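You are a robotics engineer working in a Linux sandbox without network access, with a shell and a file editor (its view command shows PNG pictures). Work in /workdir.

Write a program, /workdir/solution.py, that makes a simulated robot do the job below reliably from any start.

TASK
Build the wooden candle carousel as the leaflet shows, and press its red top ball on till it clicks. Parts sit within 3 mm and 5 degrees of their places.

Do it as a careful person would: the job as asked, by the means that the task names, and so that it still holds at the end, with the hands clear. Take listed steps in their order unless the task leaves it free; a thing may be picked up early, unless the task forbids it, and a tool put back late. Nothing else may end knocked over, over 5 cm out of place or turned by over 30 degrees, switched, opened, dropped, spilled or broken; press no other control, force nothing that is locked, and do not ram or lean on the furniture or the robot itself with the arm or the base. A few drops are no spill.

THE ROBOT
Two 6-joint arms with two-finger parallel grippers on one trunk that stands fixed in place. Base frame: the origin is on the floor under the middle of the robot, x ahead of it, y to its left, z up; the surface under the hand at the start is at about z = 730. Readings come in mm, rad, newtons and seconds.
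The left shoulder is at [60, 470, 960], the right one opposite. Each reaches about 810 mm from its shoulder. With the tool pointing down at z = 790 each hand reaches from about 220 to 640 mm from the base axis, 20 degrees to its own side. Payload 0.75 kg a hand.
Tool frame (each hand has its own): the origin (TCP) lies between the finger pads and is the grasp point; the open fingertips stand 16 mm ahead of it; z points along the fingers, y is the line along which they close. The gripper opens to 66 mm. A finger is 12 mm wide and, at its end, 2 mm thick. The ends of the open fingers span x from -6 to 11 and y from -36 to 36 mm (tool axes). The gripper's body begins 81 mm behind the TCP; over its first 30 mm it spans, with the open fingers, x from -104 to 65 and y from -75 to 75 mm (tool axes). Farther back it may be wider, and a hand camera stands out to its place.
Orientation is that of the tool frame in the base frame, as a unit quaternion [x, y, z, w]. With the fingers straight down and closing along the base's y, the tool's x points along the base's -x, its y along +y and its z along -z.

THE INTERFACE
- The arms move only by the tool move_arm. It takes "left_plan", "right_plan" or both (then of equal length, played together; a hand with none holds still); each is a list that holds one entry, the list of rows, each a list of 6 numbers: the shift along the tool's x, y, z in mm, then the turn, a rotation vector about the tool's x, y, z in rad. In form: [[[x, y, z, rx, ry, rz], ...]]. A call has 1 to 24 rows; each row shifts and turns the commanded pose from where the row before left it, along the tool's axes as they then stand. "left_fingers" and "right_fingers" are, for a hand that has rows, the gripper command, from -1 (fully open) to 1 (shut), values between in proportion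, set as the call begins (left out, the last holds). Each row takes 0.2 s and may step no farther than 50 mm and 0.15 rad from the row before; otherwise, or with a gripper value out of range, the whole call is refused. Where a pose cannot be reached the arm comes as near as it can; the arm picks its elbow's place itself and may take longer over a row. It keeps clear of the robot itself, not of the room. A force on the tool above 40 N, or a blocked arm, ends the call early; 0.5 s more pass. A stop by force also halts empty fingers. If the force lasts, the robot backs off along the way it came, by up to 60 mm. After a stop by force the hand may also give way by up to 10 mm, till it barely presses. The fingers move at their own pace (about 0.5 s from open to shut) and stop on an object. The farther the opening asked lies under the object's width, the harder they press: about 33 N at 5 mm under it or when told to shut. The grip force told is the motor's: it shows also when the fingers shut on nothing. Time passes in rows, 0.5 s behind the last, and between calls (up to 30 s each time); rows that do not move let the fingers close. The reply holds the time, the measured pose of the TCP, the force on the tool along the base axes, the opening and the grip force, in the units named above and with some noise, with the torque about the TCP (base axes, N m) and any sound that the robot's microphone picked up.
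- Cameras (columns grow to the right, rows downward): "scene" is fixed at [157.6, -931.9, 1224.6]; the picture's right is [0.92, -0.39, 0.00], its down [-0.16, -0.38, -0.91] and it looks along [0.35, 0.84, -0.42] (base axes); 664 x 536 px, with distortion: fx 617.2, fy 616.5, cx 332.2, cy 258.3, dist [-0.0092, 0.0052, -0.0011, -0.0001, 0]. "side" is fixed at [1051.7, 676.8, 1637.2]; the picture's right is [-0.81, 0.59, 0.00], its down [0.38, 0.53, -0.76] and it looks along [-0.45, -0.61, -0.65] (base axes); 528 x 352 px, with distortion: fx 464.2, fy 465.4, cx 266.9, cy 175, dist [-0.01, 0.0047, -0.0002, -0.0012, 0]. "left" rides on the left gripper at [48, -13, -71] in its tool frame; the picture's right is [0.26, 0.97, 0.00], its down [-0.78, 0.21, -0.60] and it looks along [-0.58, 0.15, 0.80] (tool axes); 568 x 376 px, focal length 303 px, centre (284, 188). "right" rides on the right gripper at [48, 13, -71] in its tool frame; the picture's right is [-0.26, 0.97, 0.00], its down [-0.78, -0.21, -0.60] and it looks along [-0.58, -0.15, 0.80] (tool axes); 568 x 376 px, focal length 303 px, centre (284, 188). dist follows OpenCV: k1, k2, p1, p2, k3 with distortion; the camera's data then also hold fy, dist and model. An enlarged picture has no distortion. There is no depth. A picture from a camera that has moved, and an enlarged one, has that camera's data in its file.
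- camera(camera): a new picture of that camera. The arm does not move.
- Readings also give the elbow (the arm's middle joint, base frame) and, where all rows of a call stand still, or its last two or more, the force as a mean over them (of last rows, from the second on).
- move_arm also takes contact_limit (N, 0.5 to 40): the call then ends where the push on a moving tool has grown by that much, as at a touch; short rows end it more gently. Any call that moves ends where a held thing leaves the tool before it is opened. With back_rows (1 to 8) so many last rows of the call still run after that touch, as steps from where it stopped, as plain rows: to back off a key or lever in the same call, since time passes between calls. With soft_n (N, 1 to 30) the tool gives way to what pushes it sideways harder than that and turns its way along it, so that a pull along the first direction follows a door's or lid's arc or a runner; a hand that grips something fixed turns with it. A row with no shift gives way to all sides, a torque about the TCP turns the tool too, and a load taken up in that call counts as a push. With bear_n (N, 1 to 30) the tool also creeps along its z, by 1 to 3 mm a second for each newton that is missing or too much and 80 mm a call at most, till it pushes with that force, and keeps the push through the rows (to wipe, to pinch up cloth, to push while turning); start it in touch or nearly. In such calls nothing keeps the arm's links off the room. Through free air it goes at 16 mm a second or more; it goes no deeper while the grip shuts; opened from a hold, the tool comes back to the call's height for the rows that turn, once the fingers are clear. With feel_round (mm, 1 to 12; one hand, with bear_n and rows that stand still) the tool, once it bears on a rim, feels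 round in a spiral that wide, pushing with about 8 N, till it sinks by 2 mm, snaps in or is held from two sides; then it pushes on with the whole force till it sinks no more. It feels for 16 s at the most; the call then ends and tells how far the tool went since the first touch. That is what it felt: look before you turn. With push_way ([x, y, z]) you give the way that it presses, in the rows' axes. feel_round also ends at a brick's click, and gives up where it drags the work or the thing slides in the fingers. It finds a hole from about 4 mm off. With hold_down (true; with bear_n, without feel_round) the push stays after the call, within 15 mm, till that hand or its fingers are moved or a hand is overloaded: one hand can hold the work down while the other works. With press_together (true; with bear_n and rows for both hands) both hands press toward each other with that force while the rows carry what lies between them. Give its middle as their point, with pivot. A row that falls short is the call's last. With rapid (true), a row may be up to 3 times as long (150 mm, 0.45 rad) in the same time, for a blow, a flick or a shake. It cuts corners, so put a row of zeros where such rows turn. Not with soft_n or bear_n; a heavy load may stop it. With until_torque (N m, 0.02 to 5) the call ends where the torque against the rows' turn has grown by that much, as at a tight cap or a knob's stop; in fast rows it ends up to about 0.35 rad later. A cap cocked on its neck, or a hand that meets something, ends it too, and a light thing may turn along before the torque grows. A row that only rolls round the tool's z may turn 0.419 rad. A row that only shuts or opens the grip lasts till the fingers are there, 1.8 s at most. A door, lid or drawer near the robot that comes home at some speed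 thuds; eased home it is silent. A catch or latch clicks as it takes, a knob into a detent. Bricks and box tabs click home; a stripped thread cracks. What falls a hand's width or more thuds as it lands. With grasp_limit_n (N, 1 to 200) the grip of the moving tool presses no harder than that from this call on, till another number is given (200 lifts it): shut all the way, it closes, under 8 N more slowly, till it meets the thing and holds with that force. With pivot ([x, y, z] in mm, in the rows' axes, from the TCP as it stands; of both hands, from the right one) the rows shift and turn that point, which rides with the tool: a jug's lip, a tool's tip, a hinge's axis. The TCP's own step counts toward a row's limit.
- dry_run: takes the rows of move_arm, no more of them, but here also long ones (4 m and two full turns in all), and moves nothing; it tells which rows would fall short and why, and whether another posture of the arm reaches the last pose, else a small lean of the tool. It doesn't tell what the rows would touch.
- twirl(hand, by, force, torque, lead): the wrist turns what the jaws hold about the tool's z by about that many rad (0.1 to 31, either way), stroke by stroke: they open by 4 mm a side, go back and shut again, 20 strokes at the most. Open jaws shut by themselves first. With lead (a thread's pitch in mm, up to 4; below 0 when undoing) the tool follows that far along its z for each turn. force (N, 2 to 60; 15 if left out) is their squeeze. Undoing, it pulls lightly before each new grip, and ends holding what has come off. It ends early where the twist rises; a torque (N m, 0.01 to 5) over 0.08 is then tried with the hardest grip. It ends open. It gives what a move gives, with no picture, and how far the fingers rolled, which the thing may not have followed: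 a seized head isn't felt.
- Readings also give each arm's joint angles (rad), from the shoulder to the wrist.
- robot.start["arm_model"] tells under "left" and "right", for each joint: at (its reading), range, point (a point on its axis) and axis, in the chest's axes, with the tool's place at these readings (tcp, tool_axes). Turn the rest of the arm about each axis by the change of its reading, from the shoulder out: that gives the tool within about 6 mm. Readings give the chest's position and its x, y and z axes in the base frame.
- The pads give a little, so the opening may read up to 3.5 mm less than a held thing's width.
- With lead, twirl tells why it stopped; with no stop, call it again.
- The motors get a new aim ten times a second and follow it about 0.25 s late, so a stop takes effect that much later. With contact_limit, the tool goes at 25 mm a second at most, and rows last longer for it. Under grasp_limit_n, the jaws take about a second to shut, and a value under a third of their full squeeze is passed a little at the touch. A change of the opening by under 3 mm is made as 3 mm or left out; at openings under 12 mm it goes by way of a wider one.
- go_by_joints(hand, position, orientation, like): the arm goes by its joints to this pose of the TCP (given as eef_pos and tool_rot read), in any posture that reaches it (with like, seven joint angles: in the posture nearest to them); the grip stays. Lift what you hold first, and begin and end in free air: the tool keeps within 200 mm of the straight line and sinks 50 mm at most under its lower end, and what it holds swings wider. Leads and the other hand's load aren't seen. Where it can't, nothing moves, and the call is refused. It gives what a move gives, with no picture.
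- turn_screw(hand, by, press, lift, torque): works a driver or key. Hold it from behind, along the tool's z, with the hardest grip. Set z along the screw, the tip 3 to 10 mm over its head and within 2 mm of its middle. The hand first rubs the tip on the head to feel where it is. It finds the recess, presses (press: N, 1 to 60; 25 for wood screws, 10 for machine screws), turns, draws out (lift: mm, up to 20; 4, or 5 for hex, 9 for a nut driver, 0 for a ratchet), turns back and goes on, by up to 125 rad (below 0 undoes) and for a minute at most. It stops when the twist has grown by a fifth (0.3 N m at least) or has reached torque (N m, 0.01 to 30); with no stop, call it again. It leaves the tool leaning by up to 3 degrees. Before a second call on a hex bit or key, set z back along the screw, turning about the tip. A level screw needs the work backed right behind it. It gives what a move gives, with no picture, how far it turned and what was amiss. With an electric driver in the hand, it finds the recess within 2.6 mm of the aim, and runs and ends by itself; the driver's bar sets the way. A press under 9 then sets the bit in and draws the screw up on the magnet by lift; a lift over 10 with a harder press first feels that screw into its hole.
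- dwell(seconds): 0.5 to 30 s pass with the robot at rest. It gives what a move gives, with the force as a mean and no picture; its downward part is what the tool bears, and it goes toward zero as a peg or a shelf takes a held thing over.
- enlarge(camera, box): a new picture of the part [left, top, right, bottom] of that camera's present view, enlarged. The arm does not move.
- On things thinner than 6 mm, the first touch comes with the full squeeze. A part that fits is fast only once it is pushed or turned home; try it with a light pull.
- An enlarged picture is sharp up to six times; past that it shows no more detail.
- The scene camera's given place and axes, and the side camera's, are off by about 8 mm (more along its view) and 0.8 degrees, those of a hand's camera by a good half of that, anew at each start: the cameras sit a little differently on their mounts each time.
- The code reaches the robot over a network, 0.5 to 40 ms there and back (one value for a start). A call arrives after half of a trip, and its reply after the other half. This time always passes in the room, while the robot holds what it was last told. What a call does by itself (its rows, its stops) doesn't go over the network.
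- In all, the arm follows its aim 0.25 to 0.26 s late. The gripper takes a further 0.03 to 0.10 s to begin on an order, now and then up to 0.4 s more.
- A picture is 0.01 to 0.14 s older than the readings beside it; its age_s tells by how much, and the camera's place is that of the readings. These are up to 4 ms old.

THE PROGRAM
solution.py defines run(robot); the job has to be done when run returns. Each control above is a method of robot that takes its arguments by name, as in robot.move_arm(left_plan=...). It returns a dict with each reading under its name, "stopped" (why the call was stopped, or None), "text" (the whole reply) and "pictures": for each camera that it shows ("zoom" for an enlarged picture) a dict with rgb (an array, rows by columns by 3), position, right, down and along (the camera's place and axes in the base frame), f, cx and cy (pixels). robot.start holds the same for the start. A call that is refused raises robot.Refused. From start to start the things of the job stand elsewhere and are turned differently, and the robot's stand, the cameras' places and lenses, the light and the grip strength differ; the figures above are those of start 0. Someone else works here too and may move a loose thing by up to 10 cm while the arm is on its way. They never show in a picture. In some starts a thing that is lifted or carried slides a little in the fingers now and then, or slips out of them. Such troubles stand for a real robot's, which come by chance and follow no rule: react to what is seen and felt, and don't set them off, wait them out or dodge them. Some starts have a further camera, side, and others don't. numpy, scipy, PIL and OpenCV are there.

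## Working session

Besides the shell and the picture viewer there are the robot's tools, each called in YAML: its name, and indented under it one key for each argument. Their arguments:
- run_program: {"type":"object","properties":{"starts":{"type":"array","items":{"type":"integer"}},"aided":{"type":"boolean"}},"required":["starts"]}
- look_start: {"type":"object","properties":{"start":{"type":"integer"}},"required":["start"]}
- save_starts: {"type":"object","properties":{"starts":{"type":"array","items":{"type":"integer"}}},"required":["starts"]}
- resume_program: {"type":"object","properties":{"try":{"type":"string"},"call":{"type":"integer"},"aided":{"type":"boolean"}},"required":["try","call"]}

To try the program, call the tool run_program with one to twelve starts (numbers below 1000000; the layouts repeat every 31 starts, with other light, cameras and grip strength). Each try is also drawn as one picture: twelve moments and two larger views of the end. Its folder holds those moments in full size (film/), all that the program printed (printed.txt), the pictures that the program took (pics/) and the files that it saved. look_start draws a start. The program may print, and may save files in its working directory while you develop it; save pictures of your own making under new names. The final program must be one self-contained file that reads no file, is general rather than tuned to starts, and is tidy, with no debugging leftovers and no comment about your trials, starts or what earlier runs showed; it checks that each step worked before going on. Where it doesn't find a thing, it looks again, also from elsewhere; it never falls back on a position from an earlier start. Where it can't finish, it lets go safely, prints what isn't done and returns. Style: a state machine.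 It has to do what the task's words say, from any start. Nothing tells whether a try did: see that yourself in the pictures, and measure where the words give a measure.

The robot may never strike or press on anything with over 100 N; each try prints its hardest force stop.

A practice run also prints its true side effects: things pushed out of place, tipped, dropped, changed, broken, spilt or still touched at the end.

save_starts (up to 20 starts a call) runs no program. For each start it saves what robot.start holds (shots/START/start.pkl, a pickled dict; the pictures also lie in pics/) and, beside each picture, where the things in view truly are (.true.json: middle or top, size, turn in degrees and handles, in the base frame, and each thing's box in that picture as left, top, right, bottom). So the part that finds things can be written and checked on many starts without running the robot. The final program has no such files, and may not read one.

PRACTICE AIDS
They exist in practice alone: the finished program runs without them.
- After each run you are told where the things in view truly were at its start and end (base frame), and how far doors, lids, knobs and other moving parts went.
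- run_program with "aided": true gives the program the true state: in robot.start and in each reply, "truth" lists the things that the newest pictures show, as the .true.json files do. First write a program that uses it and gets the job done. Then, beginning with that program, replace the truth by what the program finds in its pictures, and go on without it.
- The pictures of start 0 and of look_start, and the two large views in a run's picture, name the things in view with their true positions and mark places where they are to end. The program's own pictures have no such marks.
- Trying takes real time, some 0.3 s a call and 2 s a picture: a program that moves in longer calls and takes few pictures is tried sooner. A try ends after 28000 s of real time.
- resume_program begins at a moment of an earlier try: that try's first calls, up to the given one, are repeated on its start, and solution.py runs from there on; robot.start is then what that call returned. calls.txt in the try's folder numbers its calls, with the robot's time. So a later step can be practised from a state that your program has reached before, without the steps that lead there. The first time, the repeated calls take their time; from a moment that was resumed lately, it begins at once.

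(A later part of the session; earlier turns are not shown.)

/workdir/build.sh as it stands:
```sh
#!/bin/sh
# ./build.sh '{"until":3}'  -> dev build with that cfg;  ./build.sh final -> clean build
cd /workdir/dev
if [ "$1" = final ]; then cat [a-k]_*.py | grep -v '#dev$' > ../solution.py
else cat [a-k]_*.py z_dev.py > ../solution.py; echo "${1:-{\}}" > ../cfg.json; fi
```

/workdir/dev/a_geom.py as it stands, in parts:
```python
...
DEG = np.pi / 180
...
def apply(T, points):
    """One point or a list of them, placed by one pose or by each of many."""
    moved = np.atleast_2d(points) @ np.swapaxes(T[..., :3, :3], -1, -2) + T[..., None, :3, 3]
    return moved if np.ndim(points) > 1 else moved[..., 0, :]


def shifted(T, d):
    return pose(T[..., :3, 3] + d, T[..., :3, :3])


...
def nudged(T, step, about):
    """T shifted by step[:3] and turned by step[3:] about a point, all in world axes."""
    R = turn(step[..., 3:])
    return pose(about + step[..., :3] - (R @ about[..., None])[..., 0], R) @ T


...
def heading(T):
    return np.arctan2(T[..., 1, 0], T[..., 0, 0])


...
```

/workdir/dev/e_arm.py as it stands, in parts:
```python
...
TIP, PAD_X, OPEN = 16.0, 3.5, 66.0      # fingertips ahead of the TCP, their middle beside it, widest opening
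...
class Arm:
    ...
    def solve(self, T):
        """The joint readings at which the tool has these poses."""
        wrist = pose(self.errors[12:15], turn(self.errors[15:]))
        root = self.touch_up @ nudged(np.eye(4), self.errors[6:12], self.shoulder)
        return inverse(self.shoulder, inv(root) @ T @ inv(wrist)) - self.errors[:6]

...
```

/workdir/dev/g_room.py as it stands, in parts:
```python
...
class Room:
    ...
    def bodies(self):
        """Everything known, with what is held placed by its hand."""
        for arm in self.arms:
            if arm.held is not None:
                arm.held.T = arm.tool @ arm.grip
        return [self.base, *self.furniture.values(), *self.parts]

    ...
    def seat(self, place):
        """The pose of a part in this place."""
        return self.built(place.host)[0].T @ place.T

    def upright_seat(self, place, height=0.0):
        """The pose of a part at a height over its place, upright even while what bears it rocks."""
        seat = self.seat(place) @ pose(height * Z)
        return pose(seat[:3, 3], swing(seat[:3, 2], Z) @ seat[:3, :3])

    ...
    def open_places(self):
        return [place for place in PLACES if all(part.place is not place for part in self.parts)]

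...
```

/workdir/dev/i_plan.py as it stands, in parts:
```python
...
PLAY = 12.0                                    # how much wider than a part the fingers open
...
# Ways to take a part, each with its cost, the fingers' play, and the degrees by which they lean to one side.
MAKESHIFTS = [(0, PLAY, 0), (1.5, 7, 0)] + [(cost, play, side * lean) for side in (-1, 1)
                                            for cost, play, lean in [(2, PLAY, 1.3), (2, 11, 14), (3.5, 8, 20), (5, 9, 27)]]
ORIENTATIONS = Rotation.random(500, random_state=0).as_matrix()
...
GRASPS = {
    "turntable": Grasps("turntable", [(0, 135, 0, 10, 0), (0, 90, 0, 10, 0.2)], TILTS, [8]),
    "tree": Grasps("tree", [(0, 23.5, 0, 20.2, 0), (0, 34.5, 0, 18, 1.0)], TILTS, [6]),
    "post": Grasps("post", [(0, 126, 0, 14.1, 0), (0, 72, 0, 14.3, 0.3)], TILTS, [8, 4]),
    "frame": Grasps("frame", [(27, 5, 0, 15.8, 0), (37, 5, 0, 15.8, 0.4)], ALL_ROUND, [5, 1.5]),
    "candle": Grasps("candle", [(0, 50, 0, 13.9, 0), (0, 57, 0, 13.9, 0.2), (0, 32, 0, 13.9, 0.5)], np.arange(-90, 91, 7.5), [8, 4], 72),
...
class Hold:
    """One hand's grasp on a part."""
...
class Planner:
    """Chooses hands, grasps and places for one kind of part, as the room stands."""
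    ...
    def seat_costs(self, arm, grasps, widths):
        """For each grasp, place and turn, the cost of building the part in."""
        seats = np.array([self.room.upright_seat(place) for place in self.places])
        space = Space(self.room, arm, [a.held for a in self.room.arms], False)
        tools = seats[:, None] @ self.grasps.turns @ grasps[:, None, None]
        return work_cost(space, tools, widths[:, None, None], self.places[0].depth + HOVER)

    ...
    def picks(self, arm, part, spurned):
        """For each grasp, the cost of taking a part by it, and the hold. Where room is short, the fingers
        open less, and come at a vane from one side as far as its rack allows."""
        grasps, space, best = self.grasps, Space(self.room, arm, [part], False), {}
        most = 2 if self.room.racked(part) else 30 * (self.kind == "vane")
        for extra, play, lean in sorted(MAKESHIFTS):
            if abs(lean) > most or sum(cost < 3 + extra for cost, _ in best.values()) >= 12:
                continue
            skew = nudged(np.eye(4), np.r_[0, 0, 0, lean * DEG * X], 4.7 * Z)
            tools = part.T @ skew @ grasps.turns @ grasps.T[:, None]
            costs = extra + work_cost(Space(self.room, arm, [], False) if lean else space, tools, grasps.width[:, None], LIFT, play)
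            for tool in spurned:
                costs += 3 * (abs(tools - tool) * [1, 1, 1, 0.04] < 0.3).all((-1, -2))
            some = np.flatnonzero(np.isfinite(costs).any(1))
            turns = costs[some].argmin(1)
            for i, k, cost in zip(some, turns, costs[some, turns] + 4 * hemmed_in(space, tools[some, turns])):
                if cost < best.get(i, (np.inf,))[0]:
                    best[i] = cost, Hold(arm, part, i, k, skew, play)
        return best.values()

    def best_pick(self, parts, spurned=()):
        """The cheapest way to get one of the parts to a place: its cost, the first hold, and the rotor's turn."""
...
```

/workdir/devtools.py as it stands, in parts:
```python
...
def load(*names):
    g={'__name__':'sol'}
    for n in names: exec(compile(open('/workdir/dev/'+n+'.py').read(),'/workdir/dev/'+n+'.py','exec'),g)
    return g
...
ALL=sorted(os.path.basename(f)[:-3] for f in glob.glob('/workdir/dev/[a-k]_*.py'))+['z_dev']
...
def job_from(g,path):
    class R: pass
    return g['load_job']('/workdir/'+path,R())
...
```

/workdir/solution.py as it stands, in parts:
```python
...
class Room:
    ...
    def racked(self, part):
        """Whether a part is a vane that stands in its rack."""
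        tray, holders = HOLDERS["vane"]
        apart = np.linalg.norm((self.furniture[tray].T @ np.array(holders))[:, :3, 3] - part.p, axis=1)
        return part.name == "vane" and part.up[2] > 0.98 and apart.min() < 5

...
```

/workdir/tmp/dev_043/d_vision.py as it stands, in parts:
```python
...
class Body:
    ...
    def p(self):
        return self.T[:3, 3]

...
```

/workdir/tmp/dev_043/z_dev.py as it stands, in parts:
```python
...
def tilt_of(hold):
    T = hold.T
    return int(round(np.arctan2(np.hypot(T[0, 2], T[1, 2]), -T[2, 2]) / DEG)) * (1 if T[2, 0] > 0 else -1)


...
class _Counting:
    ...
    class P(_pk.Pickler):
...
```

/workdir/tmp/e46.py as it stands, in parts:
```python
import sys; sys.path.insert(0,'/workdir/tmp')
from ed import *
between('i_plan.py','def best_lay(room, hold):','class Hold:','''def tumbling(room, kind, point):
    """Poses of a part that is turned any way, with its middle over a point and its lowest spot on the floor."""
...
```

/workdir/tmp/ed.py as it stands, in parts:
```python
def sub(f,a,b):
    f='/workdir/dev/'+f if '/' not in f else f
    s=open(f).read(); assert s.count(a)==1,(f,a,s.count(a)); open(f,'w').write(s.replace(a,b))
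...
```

```bash
cd /workdir; pkill -f p6.py; ./sm 033_start31 034_start50 | cut -c1-200; sed -n 110,170p dev/a_geom.py
```

```text
033_start31
 0-121 210r turntable r-15(0.19) seen4 st10 push low0.89 [-0.2 -0.2 0.3 -0.0 0.0 0.5] True
 121-178 101r tree r45(1.78) seen5 st7 push low0.79 [-0.1 -0.3 0.0 0.1 -0.1 -0.7] True
 178-226 90r tree r-45(3.45) seen3 st7 push low0.88 [-0.2 -0.3 0.0 -0.0 0.0 -1.5] True
 226-314 172r tree l-60(7.59)@60.0 tree l-60(4.53) seen5 st14 push low0.78 [-0.1 -0.0 -0.0 0.1 -0.1 0.2] True 244:EV turned 60.0 [(-58.98094031683928)]
 314-390 161r post r45(0.6) seen4 st11 push low0.78 [0.3 0.1 0.2 -0.2 0.1 0.2] True 330:EV turned -59.95 [(0.5474237820669264)]
 390-447 116r post r-15(0.33) seen4 st8 push low0.82 [0.3 -0.2 0.1 -0.1 -0.2 -0.8] True
 447-504 121r post r30(0.36) seen4 st7 push low0.79 [-0.4 -0.4 0.2 -0.3 0.1 -0.1] True
 504-600 166r frame r-30(2.55) seen8 st22 push3 low0.86 [0.2 -0.5 0.2 -0.0 -0.0 -0.4] True
 600-673 292r candle r52(13.23) seen4 st13 push low0.87 [-0.7 -0.2 -0.2 -0.1 0.2 0.1] True HO
 673-724 180r candle r38(0.54) seen4 st9 push low0.82 [0.3 0.0 0.1 -0.1 -0.1 -0.3] True
 724-799 183r candle r30(0.55) seen6 st14 push low0.8 [-0.1 -0.4 -0.2 -0.1 0.2 0.1] True
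 799-865 121r hub r-15(1.88) seen4 st13 push low0.86 [-0.1 -0.2 0.1 0.0 0.0 -0.1] True
 865-927 152r vane r-47(7.26) seen4 st12 push low0.71 [0.2 0.3 1.0 1.3 3.8 -0.4] True
 927-1006 200r vane l30(13.06) seen4 st12 push low0.78 [-0.1 0.2 1.0 0.6 3.8 -0.4] True HO
 1006-1081 176r vane l30(16.4) seen5 st9 push low0.72 [0.1 -0.0 1.1 0.8 3.9 -0.4] True HO
 1081-1170 250r vane l30(17.93)@60.0 vane l30(15.89) seen4 st9 push low0.82 [-0.2 -0.1 0.9 1.2 3.6 0.4] True 1096:EV turned 60.0 [(0.6887095534719629), (1.8330190040469867)] HO
 1170-1256 215r vane l30(18.14)@60.0 vane l30(16.09) seen4 st5 push low0.75 [-0.4 0.0 0.9 1.1 3.7 0.7] True 1186:EV turned 60.0 [(0.20293961143312), (-0.777481982807831)] HO
 1256-1466 556r vane l-33(29.55) vane r-39(10.12)@60.0 vane r-39(8.05) vane r15(1.31) seen4 st12 push low0.49 [-0.0 0.4 1.0 0.8 4.0 0.3] True 1280:SETBACK the vane had to be laid down 1336:EV turned 6
 1466-1939 994r ball r30(1.7) ball r30(1.62) ball r30(1.82) ball r-45(1.79) ball r30(1.86) ball r-45(1.96) ball r-45(1.97) seen0 st0 1481:EV turned 6.89 [(1.224691692081065), (-0.06982836939353534)] 1
 total 2568s 4456r
034_start50
 0-128 212r turntable r-30(0.28) seen5 st13 push3 low0.86 [0.1 0.2 0.3 0.1 0.1 -0.2] True
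 128-173 82r tree l-60(2.44) seen3 st5 push low0.81 [0.3 0.3 0.1 -0.0 -0.0 -1.1] True
 173-282 208r tree r45(3.97) tree r-45(4.44) seen4 st4 push low0.85 [-0.1 -0.1 0.0 0.1 -0.1 0.4] True 184:SETBACK the right hand missed the tree
 282-352 114r tree l-45(5.05)@60.0 tree l-45(1.98) seen4 st9 push low0.81 [0.3 0.0 0.1 -0.0 -0.0 0.4] True 299:EV turned 60.0 [(-58.611214930223056)]
 352-420 131r post r60(0.77) seen4 st7 push low0.83 [0.3 -0.1 0.2 0.1 -0.3 0.3] True 369:EV turned 58.63 [(-0.36976839107454185)]
 420-479 103r post r-15(0.32) seen5 st10 push low0.86 [0.1 0.2 0.2 0.5 -0.2 -0.0] True
 479-552 139r post r30(0.44) seen6 st11 push3 low0.8 [-0.1 -0.0 0.1 0.4 0.3 -1.0] True
 552-637 138r frame r-30(2.53) seen8 st16 push low0.85 [-0.0 0.1 0.1 -0.0 -0.2 -0.0] True
 637-722 319r candle r45(11.78) seen5 st10 push low0.86 [0.1 -0.2 -0.2 0.1 -0.2 0.6] True HO
 722-782 175r candle r30(0.59) seen5 st12 push low0.83 [0.1 0.3 -0.2 0.0 0.1 -0.2] True
 782-843 134r candle r38(0.55) seen5 st9 push low0.84 [-0.6 0.1 -0.7 -0.2 -0.1 0.0] True
 843-930 155r hub r-30(2.07) seen7 st22 push3 low0.86 [-0.1 0.1 -0.1 0.0 0.0 -1.4] True
 930-1003 180r vane l-38(8.48)@30.0 vane l-38(5.7) seen4 st8 push low0.81 [0.0 0.2 0.9 0.2 3.5 0.6] True 946:EV turned 30.0 [(0.3361062425770138), (29.60252224912858)]
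 1003-1076 158r vane l30(12.69) seen4 st9 push low0.69 [-0.1 0.3 0.8 0.9 4.2 0.3] True HO
 1076-1171 177r vane l-165(12.73) seen6 st18 push low0.71 [0.0 0.5 0.8 0.7 3.9 0.3] True HO
 1171-1257 202r vane l30(14.67)@-60.0 vane l30(12.56) seen4 st10 push low0.77 [0.1 0.4 0.9 0.7 3.9 0.4] True 1186:EV turned -60.0 [(0.40626399250448686), (28.502968165026076)] HO
 1257-1346 200r vane l30(16.99)@-60.0 vane l30(14.9) seen4 st9 push low0.74 [0.2 0.3 1.1 0.7 3.6 0.5] True 1275:EV turned -60.0 [(-0.2529383241965072), (-28.743362228470588)] HO
 1346-1436 253r vane l30(17.43)@-60.0 vane l30(15.52) seen5 st9 push low0.71 [0.2 0.3 1.1 0.5 3.3 0.6] True 1361:EV turned -60.0 [(-0.35442221031388094), (-28.21322715993935)] HO
 1436-1593 331r ball r-45(2.65) ball r45(3.25) ball l-60(3.28) seen4 st8 push low0.6 [-0.3 0.3 0.0 -0.7 -0.7 0.5] True 1451:EV turned 26.88 [(-0.5568249545482767), (0.8581259829452661)] 1452:SETBACK n
 1593-1754 404r seen0 st0 1610:SETBACK the ball does not click 1671:SETBACK the ball does not click 1732:said right ['heard: snap']
 total 2286s 3815r

# ---------------------------------------------------------------- kinematics
# Joints: waist, shoulder, elbow, forearm roll, wrist pitch, wrist roll. The left
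# arm's readings are mirrored on input, so that one set of formulas serves both.

UPPER_ARM, UPPER_BEND, FOREARM, HAND_LENGTH = 305.94, 0.19740, 300.0, 199.7
Q_MIN = np.array([-2.0, -1.75, 0.4, -3.0, 0.12, -3.0])        # the elbow stays bent, and the wrist bent to one side
Q_MAX = np.array([2.0, 1.205, 3.0, 3.0, 2.15, 3.0])
MIRROR = {"left": np.array([-1, 1, 1, -1, 1, -1]), "right": np.ones(6)}


def axis_turn(axis, angle):
    c, s = np.cos(angle), np.sin(angle)
    i, j = (axis + 1) % 3, (axis + 2) % 3
    R = np.zeros(np.shape(angle) + (3, 3))
    R[..., axis, axis], R[..., i, i], R[..., j, j], R[..., j, i], R[..., i, j] = 1, c, c, s, -s
    return R


def chain(shoulder, q):
    """Tool pose, joint points and joint axes at the angles q (one posture or many)."""
    q = np.moveaxis(np.asarray(q, float), -1, 0)
    waist = axis_turn(2, q[0])
    elbow = shoulder + UPPER_ARM * (waist @ axis_turn(1, q[1] + UPPER_BEND))[..., 2]
    fore = waist @ axis_turn(1, q[1] + q[2] - np.pi / 2)
    wrist = elbow + FOREARM * fore[..., 0]
    rolled = fore @ axis_turn(0, q[3])
    R = rolled @ axis_turn(1, q[4]) @ axis_turn(0, q[5]) @ axis_turn(1, np.pi / 2)
    root = shoulder + 0 * elbow
    points = np.stack([root, root, elbow, wrist, wrist, wrist], -2)
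    axes = np.stack([waist[..., 2], waist[..., 1], waist[..., 1], fore[..., 0], rolled[..., 1], R[..., 2]], -2)
    return pose(wrist + HAND_LENGTH * R[..., 2], R), points, axes


def forward(shoulder, q):
    return chain(shoulder, q)[0]


def jacobian(shoulder, q):
    T, points, axes = chain(shoulder, q)
    return np.vstack([np.cross(axes, T[:3, 3] - points).T, axes.T])


def inverse(shoulder, T):
    """Joint angles for tool poses; NaN if out of reach."""
    d = T[..., :3, 3] - HAND_LENGTH * T[..., :3, 2] - shoulder
    reach = np.linalg.norm(d, axis=-1)
    with np.errstate(invalid="ignore"):
        at_shoulder = np.arccos((UPPER_ARM ** 2 + reach ** 2 - FOREARM ** 2) / (2 * UPPER_ARM * reach))
        at_elbow = np.arccos((UPPER_ARM ** 2 + FOREARM ** 2 - reach ** 2) / (2 * UPPER_ARM * FOREARM))
    q0 = np.arctan2(d[..., 1], d[..., 0])
    q1 = np.arccos(d[..., 2] / reach) - at_shoulder - UPPER_BEND
    q2 = np.pi - at_elbow + UPPER_BEND
    fore = axis_turn(2, q0) @ axis_turn(1, q1 + q2 - np.pi / 2)
    M = np.swapaxes(fore, -1, -2) @ T[..., :3, :3] @ axis_turn(1, -np.pi / 2)
    q3 = np.arctan2(M[..., 1, 0], -M[..., 2, 0])
    q4 = np.arccos(np.clip(M[..., 0, 0], -1, 1))
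    q5 = np.arctan2(M[..., 0, 1], M[..., 0, 2])
    return np.stack([q0, q1, q2, q3, q4, q5], -1)
```

```bash
cd /workdir; ls runs/033_start31/ck06* runs/034_start50/ck06*; cat > tmp/q12.py <<'EOF'
from devtools import *
g=load(*ALL);globals().update({k:v for k,v in g.items() if k[0]!='_' and k not in('load','sheet','draw')})
for f in sys.argv[1:]:
    job=job_from(g,f);room=job.room;kind=room.open_places()[0].kind
    loose=[p for p in room.parts if p.name==kind and not p.place]
    G=GRASPS[kind];P=Planner(room,kind,True);P.places=[p for p in room.open_places() if p.kind==kind]
    def d(h): return '%s z%.0f t%d r%.1f'%(h.arm.hand[0],apply(h.T,h.pad)[2],tilt_of(h),TIP-h.pad[2])
    print(f,'base',room.base.p)
    for arm in room.arms:
        print(arm.hand,'root',arm.errors[6:9],'q',arm.errors[:6])
        C=P.seat_costs(arm,G.T,G.width)
        for j,pl in enumerate(P.places):
            c=C[:,j].min(1);print('  ',room.seat(pl)[:3,3].round(),[(d(Hold(arm,loose[0],i,0)),round(float(c[i]),1),arm.solve(room.upright_seat(pl)@G.turns[C[i,j].argmin()]@G.T[i]).round(2).tolist()) for i in np.argsort(c)[:3] if c[i]<99])
    t=time.time();cost,h,a=Planner(room,kind,True).best_pick(loose);print(cost,h and d(h),a/DEG,time.time()-t)
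EOF
./py tmp/q12.py runs/033_start31/ck0600_choose.pkl runs/034_start50/ck0637_choose.pkl
```

```text
runs/033_start31/ck0600_choose.pkl
runs/033_start31/ck0600_fetch.pkl
runs/033_start31/ck0614_carry.pkl
runs/033_start31/ck0614_hand_over.pkl
runs/033_start31/ck0632_carry.pkl
runs/033_start31/ck0632_fit.pkl
runs/033_start31/ck0673_choose.pkl
runs/033_start31/ck0673_fetch.pkl
runs/033_start31/ck0687_carry.pkl
runs/033_start31/ck0687_fit.pkl
runs/034_start50/ck0637_choose.pkl
runs/034_start50/ck0637_fetch.pkl
runs/034_start50/ck0651_carry.pkl
runs/034_start50/ck0651_hand_over.pkl
runs/034_start50/ck0672_carry.pkl
runs/034_start50/ck0672_fit.pkl
runs/033_start31/ck0600_choose.pkl base [ 543.2  -145.03  730.  ]
left root [11.34  2.91 -0.81] q [-0.01  0.01 -0.01  0.03  0.02 -0.03]
   [ 468. -145.  746.] [('l z57 t-68 r4.0', 1.0, [-1.09, 1.08, 1.04, 1.86, 0.36, -2.05]), ('l z57 t-60 r4.0', 1.1, [-1.09, 1.08, 0.96, 1.28, 0.32, -1.47]), ('l z57 t-75 r4.0', 1.1, [-1.1, 1.12, 1.07, 2.22, 0.49, -2.39])]
   [ 581. -210.  746.] []
   [581. -80. 746.] [('l z57 t-68 r4.0', 2.6, [-0.74, 1.14, 0.92, -1.85, 0.27, 1.98]), ('l z57 t-60 r4.0', 2.9, [-0.75, 1.14, 0.82, -1.08, 0.28, 1.22]), ('l z57 t-68 r8.0', 3.0, [-0.74, 1.16, 0.88, -1.8, 0.27, 1.93])]
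right root [6.59 5.7  0.3 ] q [-0.    0.01  0.   -0.   -0.   -0.  ]
   [ 468. -145.  746.] [('r z57 t45 r4.0', 0.2, [0.96, 0.64, 1.71, -1.1, 0.83, -1.12]), ('r z57 t45 r8.0', 0.2, [0.95, 0.65, 1.7, -1.1, 0.83, -1.11]), ('r z50 t45 r4.0', 0.2, [0.96, 0.69, 1.65, -1.05, 0.9, -1.09])]
   [ 581. -210.  746.] [('r z50 t-52 r4.0', 0.2, [0.17, 1.01, 1.06, 0.98, 1.29, -1.97]), ('r z57 t-52 r4.0', 0.2, [0.17, 0.99, 1.06, 0.98, 1.3, -1.96]), ('r z57 t-52 r8.0', 0.2, [0.17, 1.0, 1.06, 0.98, 1.29, -1.96])]
   [581. -80. 746.] []
13.948607002340253 r z32 t45 r8.0 0.0 57.67002773284912
runs/034_start50/ck0637_choose.pkl base [ 527.39 -116.22  730.  ]
left root [-3.93 -9.54 -0.63] q [ 0.    0.   -0.   -0.04 -0.   -0.04]
   [ 452. -115.  746.] [('l z57 t-52 r4.0', 0.3, [-1.1, 1.01, 1.04, 1.1, 0.5, -1.33]), ('l z57 t-60 r4.0', 0.3, [-1.11, 1.01, 1.13, 1.54, 0.49, -1.77]), ('l z50 t-52 r4.0', 0.3, [-1.1, 1.03, 1.04, 1.11, 0.49, -1.35])]
   [ 564. -182.  746.] []
   [566. -52. 746.] [('l z57 t-60 r4.0', 0.9, [-0.67, 1.08, 1.0, -1.36, 0.42, 1.67]), ('l z50 t-60 r4.0', 1.0, [-0.67, 1.09, 0.99, -1.38, 0.42, 1.69]), ('l z57 t-60 r8.0', 1.1, [-0.68, 1.09, 0.97, -1.34, 0.42, 1.64])]
right root [-20.19 -10.16  -0.79] q [ 0.    0.   -0.01 -0.04 -0.03  0.02]
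   [ 452. -115.  746.] [('r z57 t45 r4.0', 0.2, [0.99, 0.75, 1.49, -0.97, 0.94, -1.24]), ('r z57 t-45 r4.0', 0.2, [0.94, 0.66, 1.66, -1.14, 0.71, 1.85]), ('r z57 t45 r8.0', 0.2, [0.97, 0.73, 1.55, -1.03, 0.86, -1.25])]
   [ 564. -182.  746.] [('r z57 t-52 r4.0', 0.3, [0.24, 1.0, 1.05, 1.06, 1.19, -1.89]), ('r z50 t-52 r4.0', 0.3, [0.24, 1.01, 1.04, 1.07, 1.18, -1.9]), ('r z57 t45 r4.0', 0.3, [0.27, 0.98, 1.02, 0.91, 1.17, 1.37])]
   [566. -52. 746.] []
11.608609417504276 r z57 t38 r8.0 0.0 53.89844751358032
```

save_starts:
  starts: [310,341,372,403]

```text
shots/310: start.pkl, pics/000_scene.true.json, pics/000_right.true.json, pics/000_left.true.json, pics/000_side.true.json
shots/341: start.pkl, pics/000_scene.true.json, pics/000_right.true.json, pics/000_left.true.json, pics/000_side.true.json
shots/372: start.pkl, pics/000_scene.true.json, pics/000_right.true.json, pics/000_left.true.json, pics/000_side.true.json
shots/403: start.pkl, pics/000_scene.true.json, pics/000_right.true.json, pics/000_left.true.json, pics/000_side.true.json
```

```bash
cd /workdir; cat > tmp/t50.py <<'EOF'
import json,glob,pickle,os
for d in sorted(glob.glob('shots/*'),key=lambda s:int(s.split('/')[1])):
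    f=sorted(glob.glob(d+'/pics/*scene*.true.json')+glob.glob(d+'/*scene*.true.json'))[0];j=json.load(open(f))
    L=j if isinstance(j,list) else j.get('things',j)
    b=[t for t in (L if isinstance(L,list) else L.values()) if 'base' in json.dumps(t)[:80]]
    print(d,json.dumps(b[0])[:170] if b else str(j)[:100])
st=pickle.load(open('shots/0/start.pkl','rb'));print([j['range'] for j in st['arm_model']['left']['joints']] if 'joints' in st['arm_model']['left'] else st['arm_model']['left'])
EOF
./py tmp/t50.py
```

```text
shots/0 {"name": "carousel base", "centre": [535.0, -150.0, 744.0], "size": [190.0, 190.0, 29.0], "yaw": -90.0, "tilt": 0, "foot_top_z": [730.0, 759.0], "box": [298, 270, 417, 33
shots/1 {"name": "carousel base", "centre": [435.0, -150.0, 744.0], "size": [190.0, 190.0, 29.0], "yaw": -90.0, "tilt": 0, "foot_top_z": [730.0, 759.0], "box": [286, 275, 430, 34
shots/2 {"name": "carousel base", "centre": [485.0, -150.0, 744.0], "size": [190.0, 190.0, 29.0], "yaw": -90.0, "tilt": 0, "foot_top_z": [730.0, 759.0], "box": [254, 283, 378, 33
shots/3 {"name": "carousel base", "centre": [485.0, 0.0, 744.0], "size": [190.0, 190.0, 29.0], "yaw": -90.0, "tilt": 0, "foot_top_z": [730.0, 759.0], "box": [306, 293, 430, 359]}
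shots/4 {"name": "carousel base", "centre": [485.0, -100.0, 744.0], "size": [190.0, 190.0, 29.0], "yaw": -90.0, "tilt": 0, "foot_top_z": [730.0, 759.0], "box": [270, 269, 354, 30
shots/5 {"name": "carousel base", "centre": [485.0, 0.0, 744.0], "size": [190.0, 190.0, 29.0], "yaw": -90.0, "tilt": 0, "foot_top_z": [730.0, 759.0], "box": [267, 268, 369, 323]}
shots/6 {"name": "carousel base", "centre": [435.0, -50.0, 744.0], "size": [190.0, 190.0, 29.0], "yaw": -90.0, "tilt": 0, "foot_top_z": [730.0, 759.0], "box": [295, 274, 435, 350
shots/7 {"name": "carousel base", "centre": [485.0, -100.0, 744.0], "size": [190.0, 190.0, 29.0], "yaw": -90.0, "tilt": 0, "foot_top_z": [730.0, 759.0], "box": [273, 262, 381, 32
shots/8 {"name": "carousel base", "centre": [485.0, 0.0, 744.0], "size": [190.0, 190.0, 29.0], "yaw": -90.0, "tilt": 0, "foot_top_z": [730.0, 759.0], "box": [225, 236, 340, 301]}
shots/9 {"name": "carousel base", "centre": [485.0, -100.0, 744.0], "size": [190.0, 190.0, 29.0], "yaw": -90.0, "tilt": 0, "foot_top_z": [730.0, 759.0], "box": [279, 241, 402, 31
shots/10 {"name": "carousel base", "centre": [485.0, -50.0, 744.0], "size": [190.0, 190.0, 29.0], "yaw": -90.0, "tilt": 0, "foot_top_z": [730.0, 759.0], "box": [248, 275, 367, 337
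shots/11 {"name": "carousel base", "centre": [485.0, 0.0, 744.0], "size": [190.0, 190.0, 29.0], "yaw": -90.0, "tilt": 0, "foot_top_z": [730.0, 759.0], "box": [278, 280, 356, 320]}
shots/12 {"name": "carousel base", "centre": [435.0, -50.0, 744.0], "size": [190.0, 190.0, 29.0], "yaw": -90.0, "tilt": 0, "foot_top_z": [730.0, 759.0], "box": [300, 257, 416, 328
shots/13 {"name": "carousel base", "centre": [435.0, -50.0, 744.0], "size": [190.0, 190.0, 29.0], "yaw": -90.0, "tilt": 0, "foot_top_z": [730.0, 759.0], "box": [286, 269, 392, 325
shots/14 {"name": "carousel base", "centre": [485.0, 0.0, 744.0], "size": [190.0, 190.0, 29.0], "yaw": -90.0, "tilt": 0, "foot_top_z": [730.0, 759.0], "box": [310, 292, 451, 358]}
shots/15 {"name": "carousel base", "centre": [485.0, -100.0, 744.0], "size": [190.0, 190.0, 29.0], "yaw": -90.0, "tilt": 0, "foot_top_z": [730.0, 759.0], "box": [273, 260, 386, 32
shots/16 {"name": "carousel base", "centre": [435.0, -50.0, 744.0], "size": [190.0, 190.0, 29.0], "yaw": -90.0, "tilt": 0, "foot_top_z": [730.0, 759.0], "box": [230, 251, 347, 314
shots/17 {"name": "carousel base", "centre": [535.0, 0.0, 744.0], "size": [190.0, 190.0, 29.0], "yaw": -90.0, "tilt": 0, "foot_top_z": [730.0, 759.0], "box": [241, 248, 356, 316]}
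shots/18 {"name": "carousel base", "centre": [485.0, 0.0, 744.0], "size": [190.0, 190.0, 29.0], "yaw": -90.0, "tilt": 0, "foot_top_z": [730.0, 759.0], "box": [250, 234, 369, 304]}
shots/19 {"name": "carousel base", "centre": [535.0, -100.0, 744.0], "size": [190.0, 190.0, 29.0], "yaw": -90.0, "tilt": 0, "foot_top_z": [730.0, 759.0], "box": [239, 242, 357, 30
shots/310 {"name": "carousel base", "centre": [535.0, -150.0, 744.0], "size": [190.0, 190.0, 29.0], "yaw": -90.0, "tilt": 0, "foot_top_z": [730.0, 759.0], "box": [261, 275, 376, 33
shots/341 {"name": "carousel base", "centre": [535.0, -150.0, 744.0], "size": [190.0, 190.0, 29.0], "yaw": -90.0, "tilt": 0, "foot_top_z": [730.0, 759.0], "box": [254, 287, 389, 36
shots/372 {"name": "carousel base", "centre": [535.0, -150.0, 744.0], "size": [190.0, 190.0, 29.0], "yaw": -90.0, "tilt": 0, "foot_top_z": [730.0, 759.0], "box": [310, 266, 414, 32
shots/403 {"name": "carousel base", "centre": [535.0, -150.0, 744.0], "size": [190.0, 190.0, 29.0], "yaw": -90.0, "tilt": 0, "foot_top_z": [730.0, 759.0], "box": [244, 264, 359, 32
{'at': [0.89204, 0.22201, 0.00017, 1.31737, 0.00017, 1.61426, 0.89029], 'range': [[-3.05433, 3.05433], [-1.81514, 1.22173], [0.0, 0.0], [0.03491, 3.10669], [-3.05433, 3.05433], [-1.8326, 2.19911], [-3.05433, 3.05433]], 'point': [[60.0, 470.0, -48.0], [60.0, 470.0, 0.0], [60.0, 470.0, 0.0], [137.9, 373.4, 279.5], [263.4, 217.8, 285.8], [326.2, 140.0, 288.9], [325.4, 140.9, 184.2]], 'axis': [[0.0, 0.0, -1.0], [0.7784, 0.6278, 0.0], [0.0, 0.0, 0.0], [0.7784, 0.6278, 0.0], [-0.6275, 0.778, -0.0314], [0.7784, 0.6278, -0.0002], [0.0077, -0.0092, 0.9999]], 'slides': [False, False, False, False, False, False, False], 'tcp': [324.7, 141.8, 89.2], 'tool_axes': [[-1.0, 0.0011, 0.0069], [0.0011, 1.0, 0.0092], [-0.0069,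 0.0092, -0.9999]]}
```

```bash
cd /workdir; (nohup ./py tmp/p6.py 044_start13 535,-50 535,0 535,-150 > tmp/p6a.txt 2>&1 &) ; ./py tmp/p6.py 044_start13 435,-100 435,0 485,-150 > tmp/p6b.txt 2>&1; cat tmp/p6a.txt tmp/p6b.txt
```

```text
Still running in the background as job /tmp/bash_jobs.1000/3d2fe10b1c31 (pid 15475).
```

```bash
cd /workdir; cat tmp/p6a.txt tmp/p6b.txt; ps aux | grep p6.py | head
```

```text
The carousel is built, and its top ball has clicked on.
535,-50 403s tu:r-30 tr:l-45 tr:l-45 @-99 tr:l-45 @-20 po:r60 po:r-15 po:r45 fr:r-30 [11] ca:r-52>l-52 ca:r38 ca:r30 hu:l-60 va:l-45/20 @19 va:l-45/20 @59 va:l-45/20 [9] @90 va:l-30/20 [18] @79 [17] va:l30/3>r-45/20 [20] @119 [18] va:l30/3>r-45/20 @-10 ba:l-45 pressr
The carousel is built, and its top ball has clicked on.
535,0 348s tu:r-45 tr:l45 tr:l-45 @-39 @-59 tr:l-45 @-20 po:r-75 po:r-30 po:r45 fr:r-30 ca:r-45 [11] ca:r-30>l45 ca:r38 hu:l45 va:l-45/20 va:l-45/20 @-59 va:l-45/20 @-59 va:l-30/20 @59 va:l-45/25 [11] @59 va:l-45/25 ba:l-45 pressr
Stopped, as no way to take the vane. Not built in: vane, ball
535,-150 373s tu:r-15 tr:r45 tr:r-60 [13] @59 [10] tr:l-60 @-59 po:r60 po:r-15 po:r30 fr:r-30 [15] ca:r52>l-68 ca:r30 ca:r30 hu:r30 [13] va:l38/5>r-45/20 [15] va:l30/3>r-45/20 [16] va:l30/5>r-38/20 [17] va:l38/20>r-30/5 nw6 [17] @59 [15] va:l30/3>r-45/20 [inf] !!no way to take the vane [inf] !!no way to take the vane [inf] !!no way to take the vane [inf] !!no way to take the vane [inf] !!no way to take the vane [inf] !!no way to take the vane [inf] !!no way to take the vane [inf] !!no way to take the vane
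The carousel is built, and its top ball has clicked on.
435,-100 538s tu:r0 tr:r30 tr:l-45 tr:l-45 po:r45 po:r-15 po:r30 fr:r-15 [10] ca:r22>l-68 ca:r30 ca:r30 hu:r-30 va:l-45/20 va:l-45/20 @-59 va:l38/20 @-59 va:l-38/20 @-59 va:l30/20 [12] @90 va:l-45/25 @-29 ba:r-45 nw6 pressr
The carousel is built, and its top ball has clicked on.
435,0 404s tu:r-30 tr:l30 tr:l30 @-119 tr:l30 po:r45 po:r-15 po:r45 fr:r-15 ca:r30(noeye) ca:r30 ca:l-38 hu:l-30 va:l-15/25 va:l-15/25 va:l-38/25 va:l-38/25 @-59 va:l-15/25 va:l-30/25 ba:l30 pressr
The carousel is built, and its top ball has clicked on.
485,-150 470s tu:r-15 tr:r30 tr:r-45 @119 tr:r-45 po:r45 po:r-15 po:r30 fr:r-15 [12] ca:r45>l-52 ca:r30 ca:r30 hu:r30 va:r-60/13 @29 va:l-45/20 [13] va:l30/5>r-45/20 [15] va:l30/3>r-45/20 [18] @-59 [16] va:l30/3>r-45/20 [18] @-59 [16] va:l30/3>r-45/20 @-29 ba:r-45 nw6 pressr
agent    15812  0.0  0.0   4320  2640 ?        S    02:08   0:00 grep p6.py
```

```bash
cd /workdir; cat > tmp/q13.py <<'EOF'
from devtools import *
g=load(*ALL);globals().update({k:v for k,v in g.items() if k[0]!='_' and k not in('load','sheet','draw')})
job=job_from(g,'runs/033_start31/ck1256_choose.pkl');room=job.room;kind='vane'
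loose=[p for p in room.parts if p.name==kind and not p.place];part=loose[0];arm=room.arms[0];G=GRASPS[kind]
def d(h): return '%s x%.0f t%d r%.1f'%(h.arm.hand[0],apply(h.T,h.pad)[0],tilt_of(h),TIP-h.pad[2])
print(part.p,room.base.p,heading(part.T)/DEG,part.up,arm.errors.round(3))
def show():
    P=Planner(room,kind,False)
    print([(d(h),round(float(c),1),arm.solve(h.tool)[1:3].round(2).tolist()) for c,h in sorted(P.picks(arm,part,[]),key=first)])
    for lean in (0,1.3,-1.3,2.5,-2.5):
        skew=nudged(np.eye(4),np.r_[0,0,0,lean*DEG*X],4.7*Z);q=arm.solve(part.T@skew@G.T);k=np.argsort(np.nan_to_num(q[:,1],nan=9))[:3]
        print(lean,[(d(Hold(arm,part,i,0)),q[i].round(2).tolist()) for i in k])
    c,h,a=P.best_pick(loose);print(c,h and d(h))
show()
sh=np.r_[630,207,part.p[2]]-part.p
for b in room.bodies(): b.T=shifted(b.T,sh)
arm.errors=arm.errors*0;arm.touch_up=np.eye(4);show()
EOF
./py tmp/q13.py; cat shots/0/pics/000_scene.true.json | tr '}' '\n' | cut -c1-150 | grep -i 'vane\|tray'
```

```text
[641.73 211.47 754.49] [ 544.45 -144.77  730.  ] -90.70657130818063 [ 0.01 -0.    1.  ] [ 0.   -0.   -0.    0.02  0.01 -0.03 11.46  3.21 -1.2  -0.01  0.01 -0.01  0.29 -0.23  0.05 -0.    0.01  0.  ]
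[('l x3 t38 r1.0', 6.6, [1.18, 0.68]), ('l x20 t38 r1.0', 7.8, [1.18, 0.68]), ('l x3 t30 r1.0', 8.2, [1.16, 0.67]), ('l x3 t-38 r1.0', 8.5, [1.16, 0.7]), ('l x3 t45 r1.0', 8.5, [1.17, 0.76]), ('l x3 t-45 r1.0', 8.8, [1.18, 0.74]), ('l x3 t-30 r1.0', 9.2, [1.17, 0.63]), ('l x5 t38 r1.0', 12.1, [1.19, 0.67]), ('l x5 t30 r1.0', 12.2, [1.17, 0.66]), ('l x5 t-30 r1.0', 13.4, [1.18, 0.62]), ('l x14 t30 r1.0', 13.6, [1.18, 0.63]), ('l x14 t-38 r1.0', 16.0, [1.18, 0.66]), ('l x14 t38 r1.0', 16.4, [1.17, 0.7]), ('l x5 t-38 r1.0', 16.5, [1.17, 0.69])]
0 [('l x20 t-90 r1.0', [-0.42, 1.12, 1.59, -3.03, 1.11, -1.59]), ('l x20 t-90 r4.7', [-0.42, 1.12, 1.58, -3.03, 1.1, -1.59]), ('l x20 t90 r1.0', [-0.41, 1.12, 1.59, -3.03, 1.12, 1.55])]
1.3 [('l x20 t-90 r1.0', [-0.42, 1.13, 1.58, -3.03, 1.14, -1.58]), ('l x20 t-90 r4.7', [-0.42, 1.14, 1.57, -3.03, 1.12, -1.58]), ('l x20 t90 r1.0', [-0.41, 1.14, 1.58, -3.03, 1.14, 1.57])]
-1.3 [('l x20 t-90 r1.0', [-0.42, 1.11, 1.6, -3.03, 1.09, -1.6]), ('l x20 t-90 r4.7', [-0.42, 1.11, 1.58, -3.03, 1.08, -1.6]), ('l x20 t90 r1.0', [-0.41, 1.11, 1.59, -3.03, 1.1, 1.54])]
2.5 [('l x3 t30 r1.0', [-0.26, 1.13, 0.72, -0.55, 1.15, -1.6]), ('l x3 t38 r1.0', [-0.23, 1.13, 0.77, -0.71, 1.13, -1.48]), ('l x5 t30 r1.0', [-0.27, 1.14, 0.71, -0.55, 1.15, -1.61])]
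-2.5 [('l x20 t-90 r1.0', [-0.42, 1.09, 1.61, -3.03, 1.07, -1.61]), ('l x20 t-90 r4.7', [-0.42, 1.1, 1.59, -3.03, 1.06, -1.61]), ('l x20 t90 r1.0', [-0.41, 1.1, 1.6, -3.03, 1.07, 1.53])]
33.01871941581448 l x3 t38 r1.0
[('l x3 t38 r1.0', 8.4, [1.17, 0.72]), ('l x3 t-38 r1.0', 8.5, [1.17, 0.7]), ('l x3 t30 r1.0', 8.7, [1.17, 0.65]), ('l x3 t-45 r1.0', 8.9, [1.18, 0.74]), ('l x3 t45 r1.0', 9.0, [1.19, 0.75]), ('l x3 t-30 r1.0', 9.2, [1.18, 0.63]), ('l x5 t30 r1.0', 12.7, [1.18, 0.64]), ('l x5 t-30 r1.0', 13.4, [1.18, 0.62]), ('l x14 t-38 r1.0', 16.1, [1.19, 0.67]), ('l x5 t-38 r1.0', 16.5, [1.17, 0.7]), ('l x5 t38 r1.0', 16.8, [1.18, 0.71]), ('l x14 t38 r1.0', 16.9, [1.19, 0.68])]
0 [('l x20 t-90 r1.0', [-0.43, 1.13, 1.58, -3.03, 1.13, -1.62]), ('l x20 t90 r1.0', [-0.41, 1.13, 1.58, -3.01, 1.13, 1.51]), ('l x20 t-90 r4.7', [-0.43, 1.13, 1.56, -3.03, 1.12, -1.62])]
1.3 [('l x20 t-90 r1.0', [-0.43, 1.14, 1.57, -3.03, 1.16, -1.61]), ('l x20 t90 r1.0', [-0.41, 1.14, 1.57, -3.01, 1.15, 1.52]), ('l x20 t-90 r4.7', [-0.43, 1.15, 1.56, -3.03, 1.14, -1.61])]
-1.3 [('l x20 t-90 r1.0', [-0.43, 1.12, 1.59, -3.02, 1.11, -1.63]), ('l x20 t90 r1.0', [-0.41, 1.12, 1.59, -3.01, 1.11, 1.5]), ('l x20 t90 r1.0', [-0.55, 1.12, 1.57, 2.84, 1.11, 1.7])]
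2.5 [('l x3 t-38 r1.0', [-0.24, 1.15, 0.75, -0.7, 1.15, 1.62]), ('l x3 t30 r1.0', [-0.27, 1.15, 0.7, -0.54, 1.17, -1.63]), ('l x3 t38 r1.0', [-0.23, 1.15, 0.76, -0.7, 1.15, -1.51])]
-2.5 [('l x20 t-90 r1.0', [-0.43, 1.1, 1.6, -3.02, 1.09, -1.65]), ('l x20 t90 r1.0', [-0.41, 1.11, 1.59, -3.0, 1.09, 1.49]), ('l x20 t90 r1.0', [-0.55, 1.11, 1.58, 2.83, 1.08, 1.69])]
34.47087904537615 l x3 t38 r1.0
, {"name": "vane hub", "centre": [388.0, 18.0, 747.0], "size": [54.0, 54.0, 18.0], "yaw": 85.0, "tilt": 0, "foot_top_z": [738.0, 756.0], "box": [225, 
, {"name": "wooden vane", "centre": [354.0, 141.0, 738.0], "size": [103.0, 35.0, 26.0], "yaw": -96.0, "tilt": 15, "foot_top_z": [716.0, 761.0], "box":
, {"name": "wooden vane", "centre": [446.0, 160.0, 756.0], "size": [103.0, 35.0, 26.0], "yaw": -90.0, "tilt": 2, "foot_top_z": [742.0, 770.0], "box": 
, {"name": "wooden vane", "centre": [492.0, 160.0, 756.0], "size": [103.0, 35.0, 26.0], "yaw": -90.0, "tilt": 2, "foot_top_z": [742.0, 770.0], "box": 
```

```bash
cd /workdir; cat > tmp/e47.py <<'EOF'
import sys; sys.path.insert(0,'/workdir/tmp')
from ed import *
sub('i_plan.py','''MAKESHIFTS = [(0, PLAY, 0), (1.5, 7, 0)] + [(cost, play, side * lean) for side in (-1, 1)
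                                            for cost, play, lean in [(2, PLAY, 1.3), (2, 11, 14), (3.5, 8, 20), (5, 9, 27)]]''',
'''MAKESHIFTS = [(0, PLAY, 0), (1.5, 7, 0)] + [(cost, play, side * lean) for side in (-1, 1) for cost, play, lean in
                                            [(2, PLAY, 1.3), (15, PLAY, 2.8), (2, 11, 14), (3.5, 8, 20), (5, 9, 27)]]''')
sub('i_plan.py','most = 2 if self.room.racked(part)','most = 3 if self.room.racked(part)')
EOF
./py tmp/e47.py; ./build.sh '{}'; ./py -m py_compile solution.py 2>&1 || python3 -m py_compile solution.py
./py tmp/q13.py | grep -v '^-\?[012]'; cat cfg.json
```

```text
[641.73 211.47 754.49] [ 544.45 -144.77  730.  ] -90.70657130818063 [ 0.01 -0.    1.  ] [ 0.   -0.   -0.    0.02  0.01 -0.03 11.46  3.21 -1.2  -0.01  0.01 -0.01  0.29 -0.23  0.05 -0.    0.01  0.  ]
[('l x3 t38 r1.0', 6.6, [1.18, 0.68]), ('l x20 t38 r1.0', 7.8, [1.18, 0.68]), ('l x3 t30 r1.0', 8.2, [1.16, 0.67]), ('l x3 t-38 r1.0', 8.5, [1.16, 0.7]), ('l x3 t45 r1.0', 8.5, [1.17, 0.76]), ('l x3 t-45 r1.0', 8.8, [1.18, 0.74]), ('l x3 t-30 r1.0', 9.2, [1.17, 0.63]), ('l x5 t38 r1.0', 12.1, [1.19, 0.67]), ('l x5 t30 r1.0', 12.2, [1.17, 0.66]), ('l x5 t-30 r1.0', 13.4, [1.18, 0.62]), ('l x14 t30 r1.0', 13.6, [1.18, 0.63]), ('l x14 t-38 r1.0', 16.0, [1.18, 0.66]), ('l x14 t38 r1.0', 16.4, [1.17, 0.7]), ('l x5 t-38 r1.0', 16.5, [1.17, 0.69])]
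33.01871941581448 l x3 t38 r1.0
[('l x3 t38 r1.0', 8.4, [1.17, 0.72]), ('l x3 t-38 r1.0', 8.5, [1.17, 0.7]), ('l x3 t30 r1.0', 8.7, [1.17, 0.65]), ('l x3 t-45 r1.0', 8.9, [1.18, 0.74]), ('l x3 t45 r1.0', 9.0, [1.19, 0.75]), ('l x3 t-30 r1.0', 9.2, [1.18, 0.63]), ('l x5 t30 r1.0', 12.7, [1.18, 0.64]), ('l x5 t-30 r1.0', 13.4, [1.18, 0.62]), ('l x14 t-38 r1.0', 16.1, [1.19, 0.67]), ('l x5 t-38 r1.0', 16.5, [1.17, 0.7]), ('l x5 t38 r1.0', 16.8, [1.18, 0.71]), ('l x14 t38 r1.0', 16.9, [1.19, 0.68])]
34.47087904537615 l x3 t38 r1.0
{}
```

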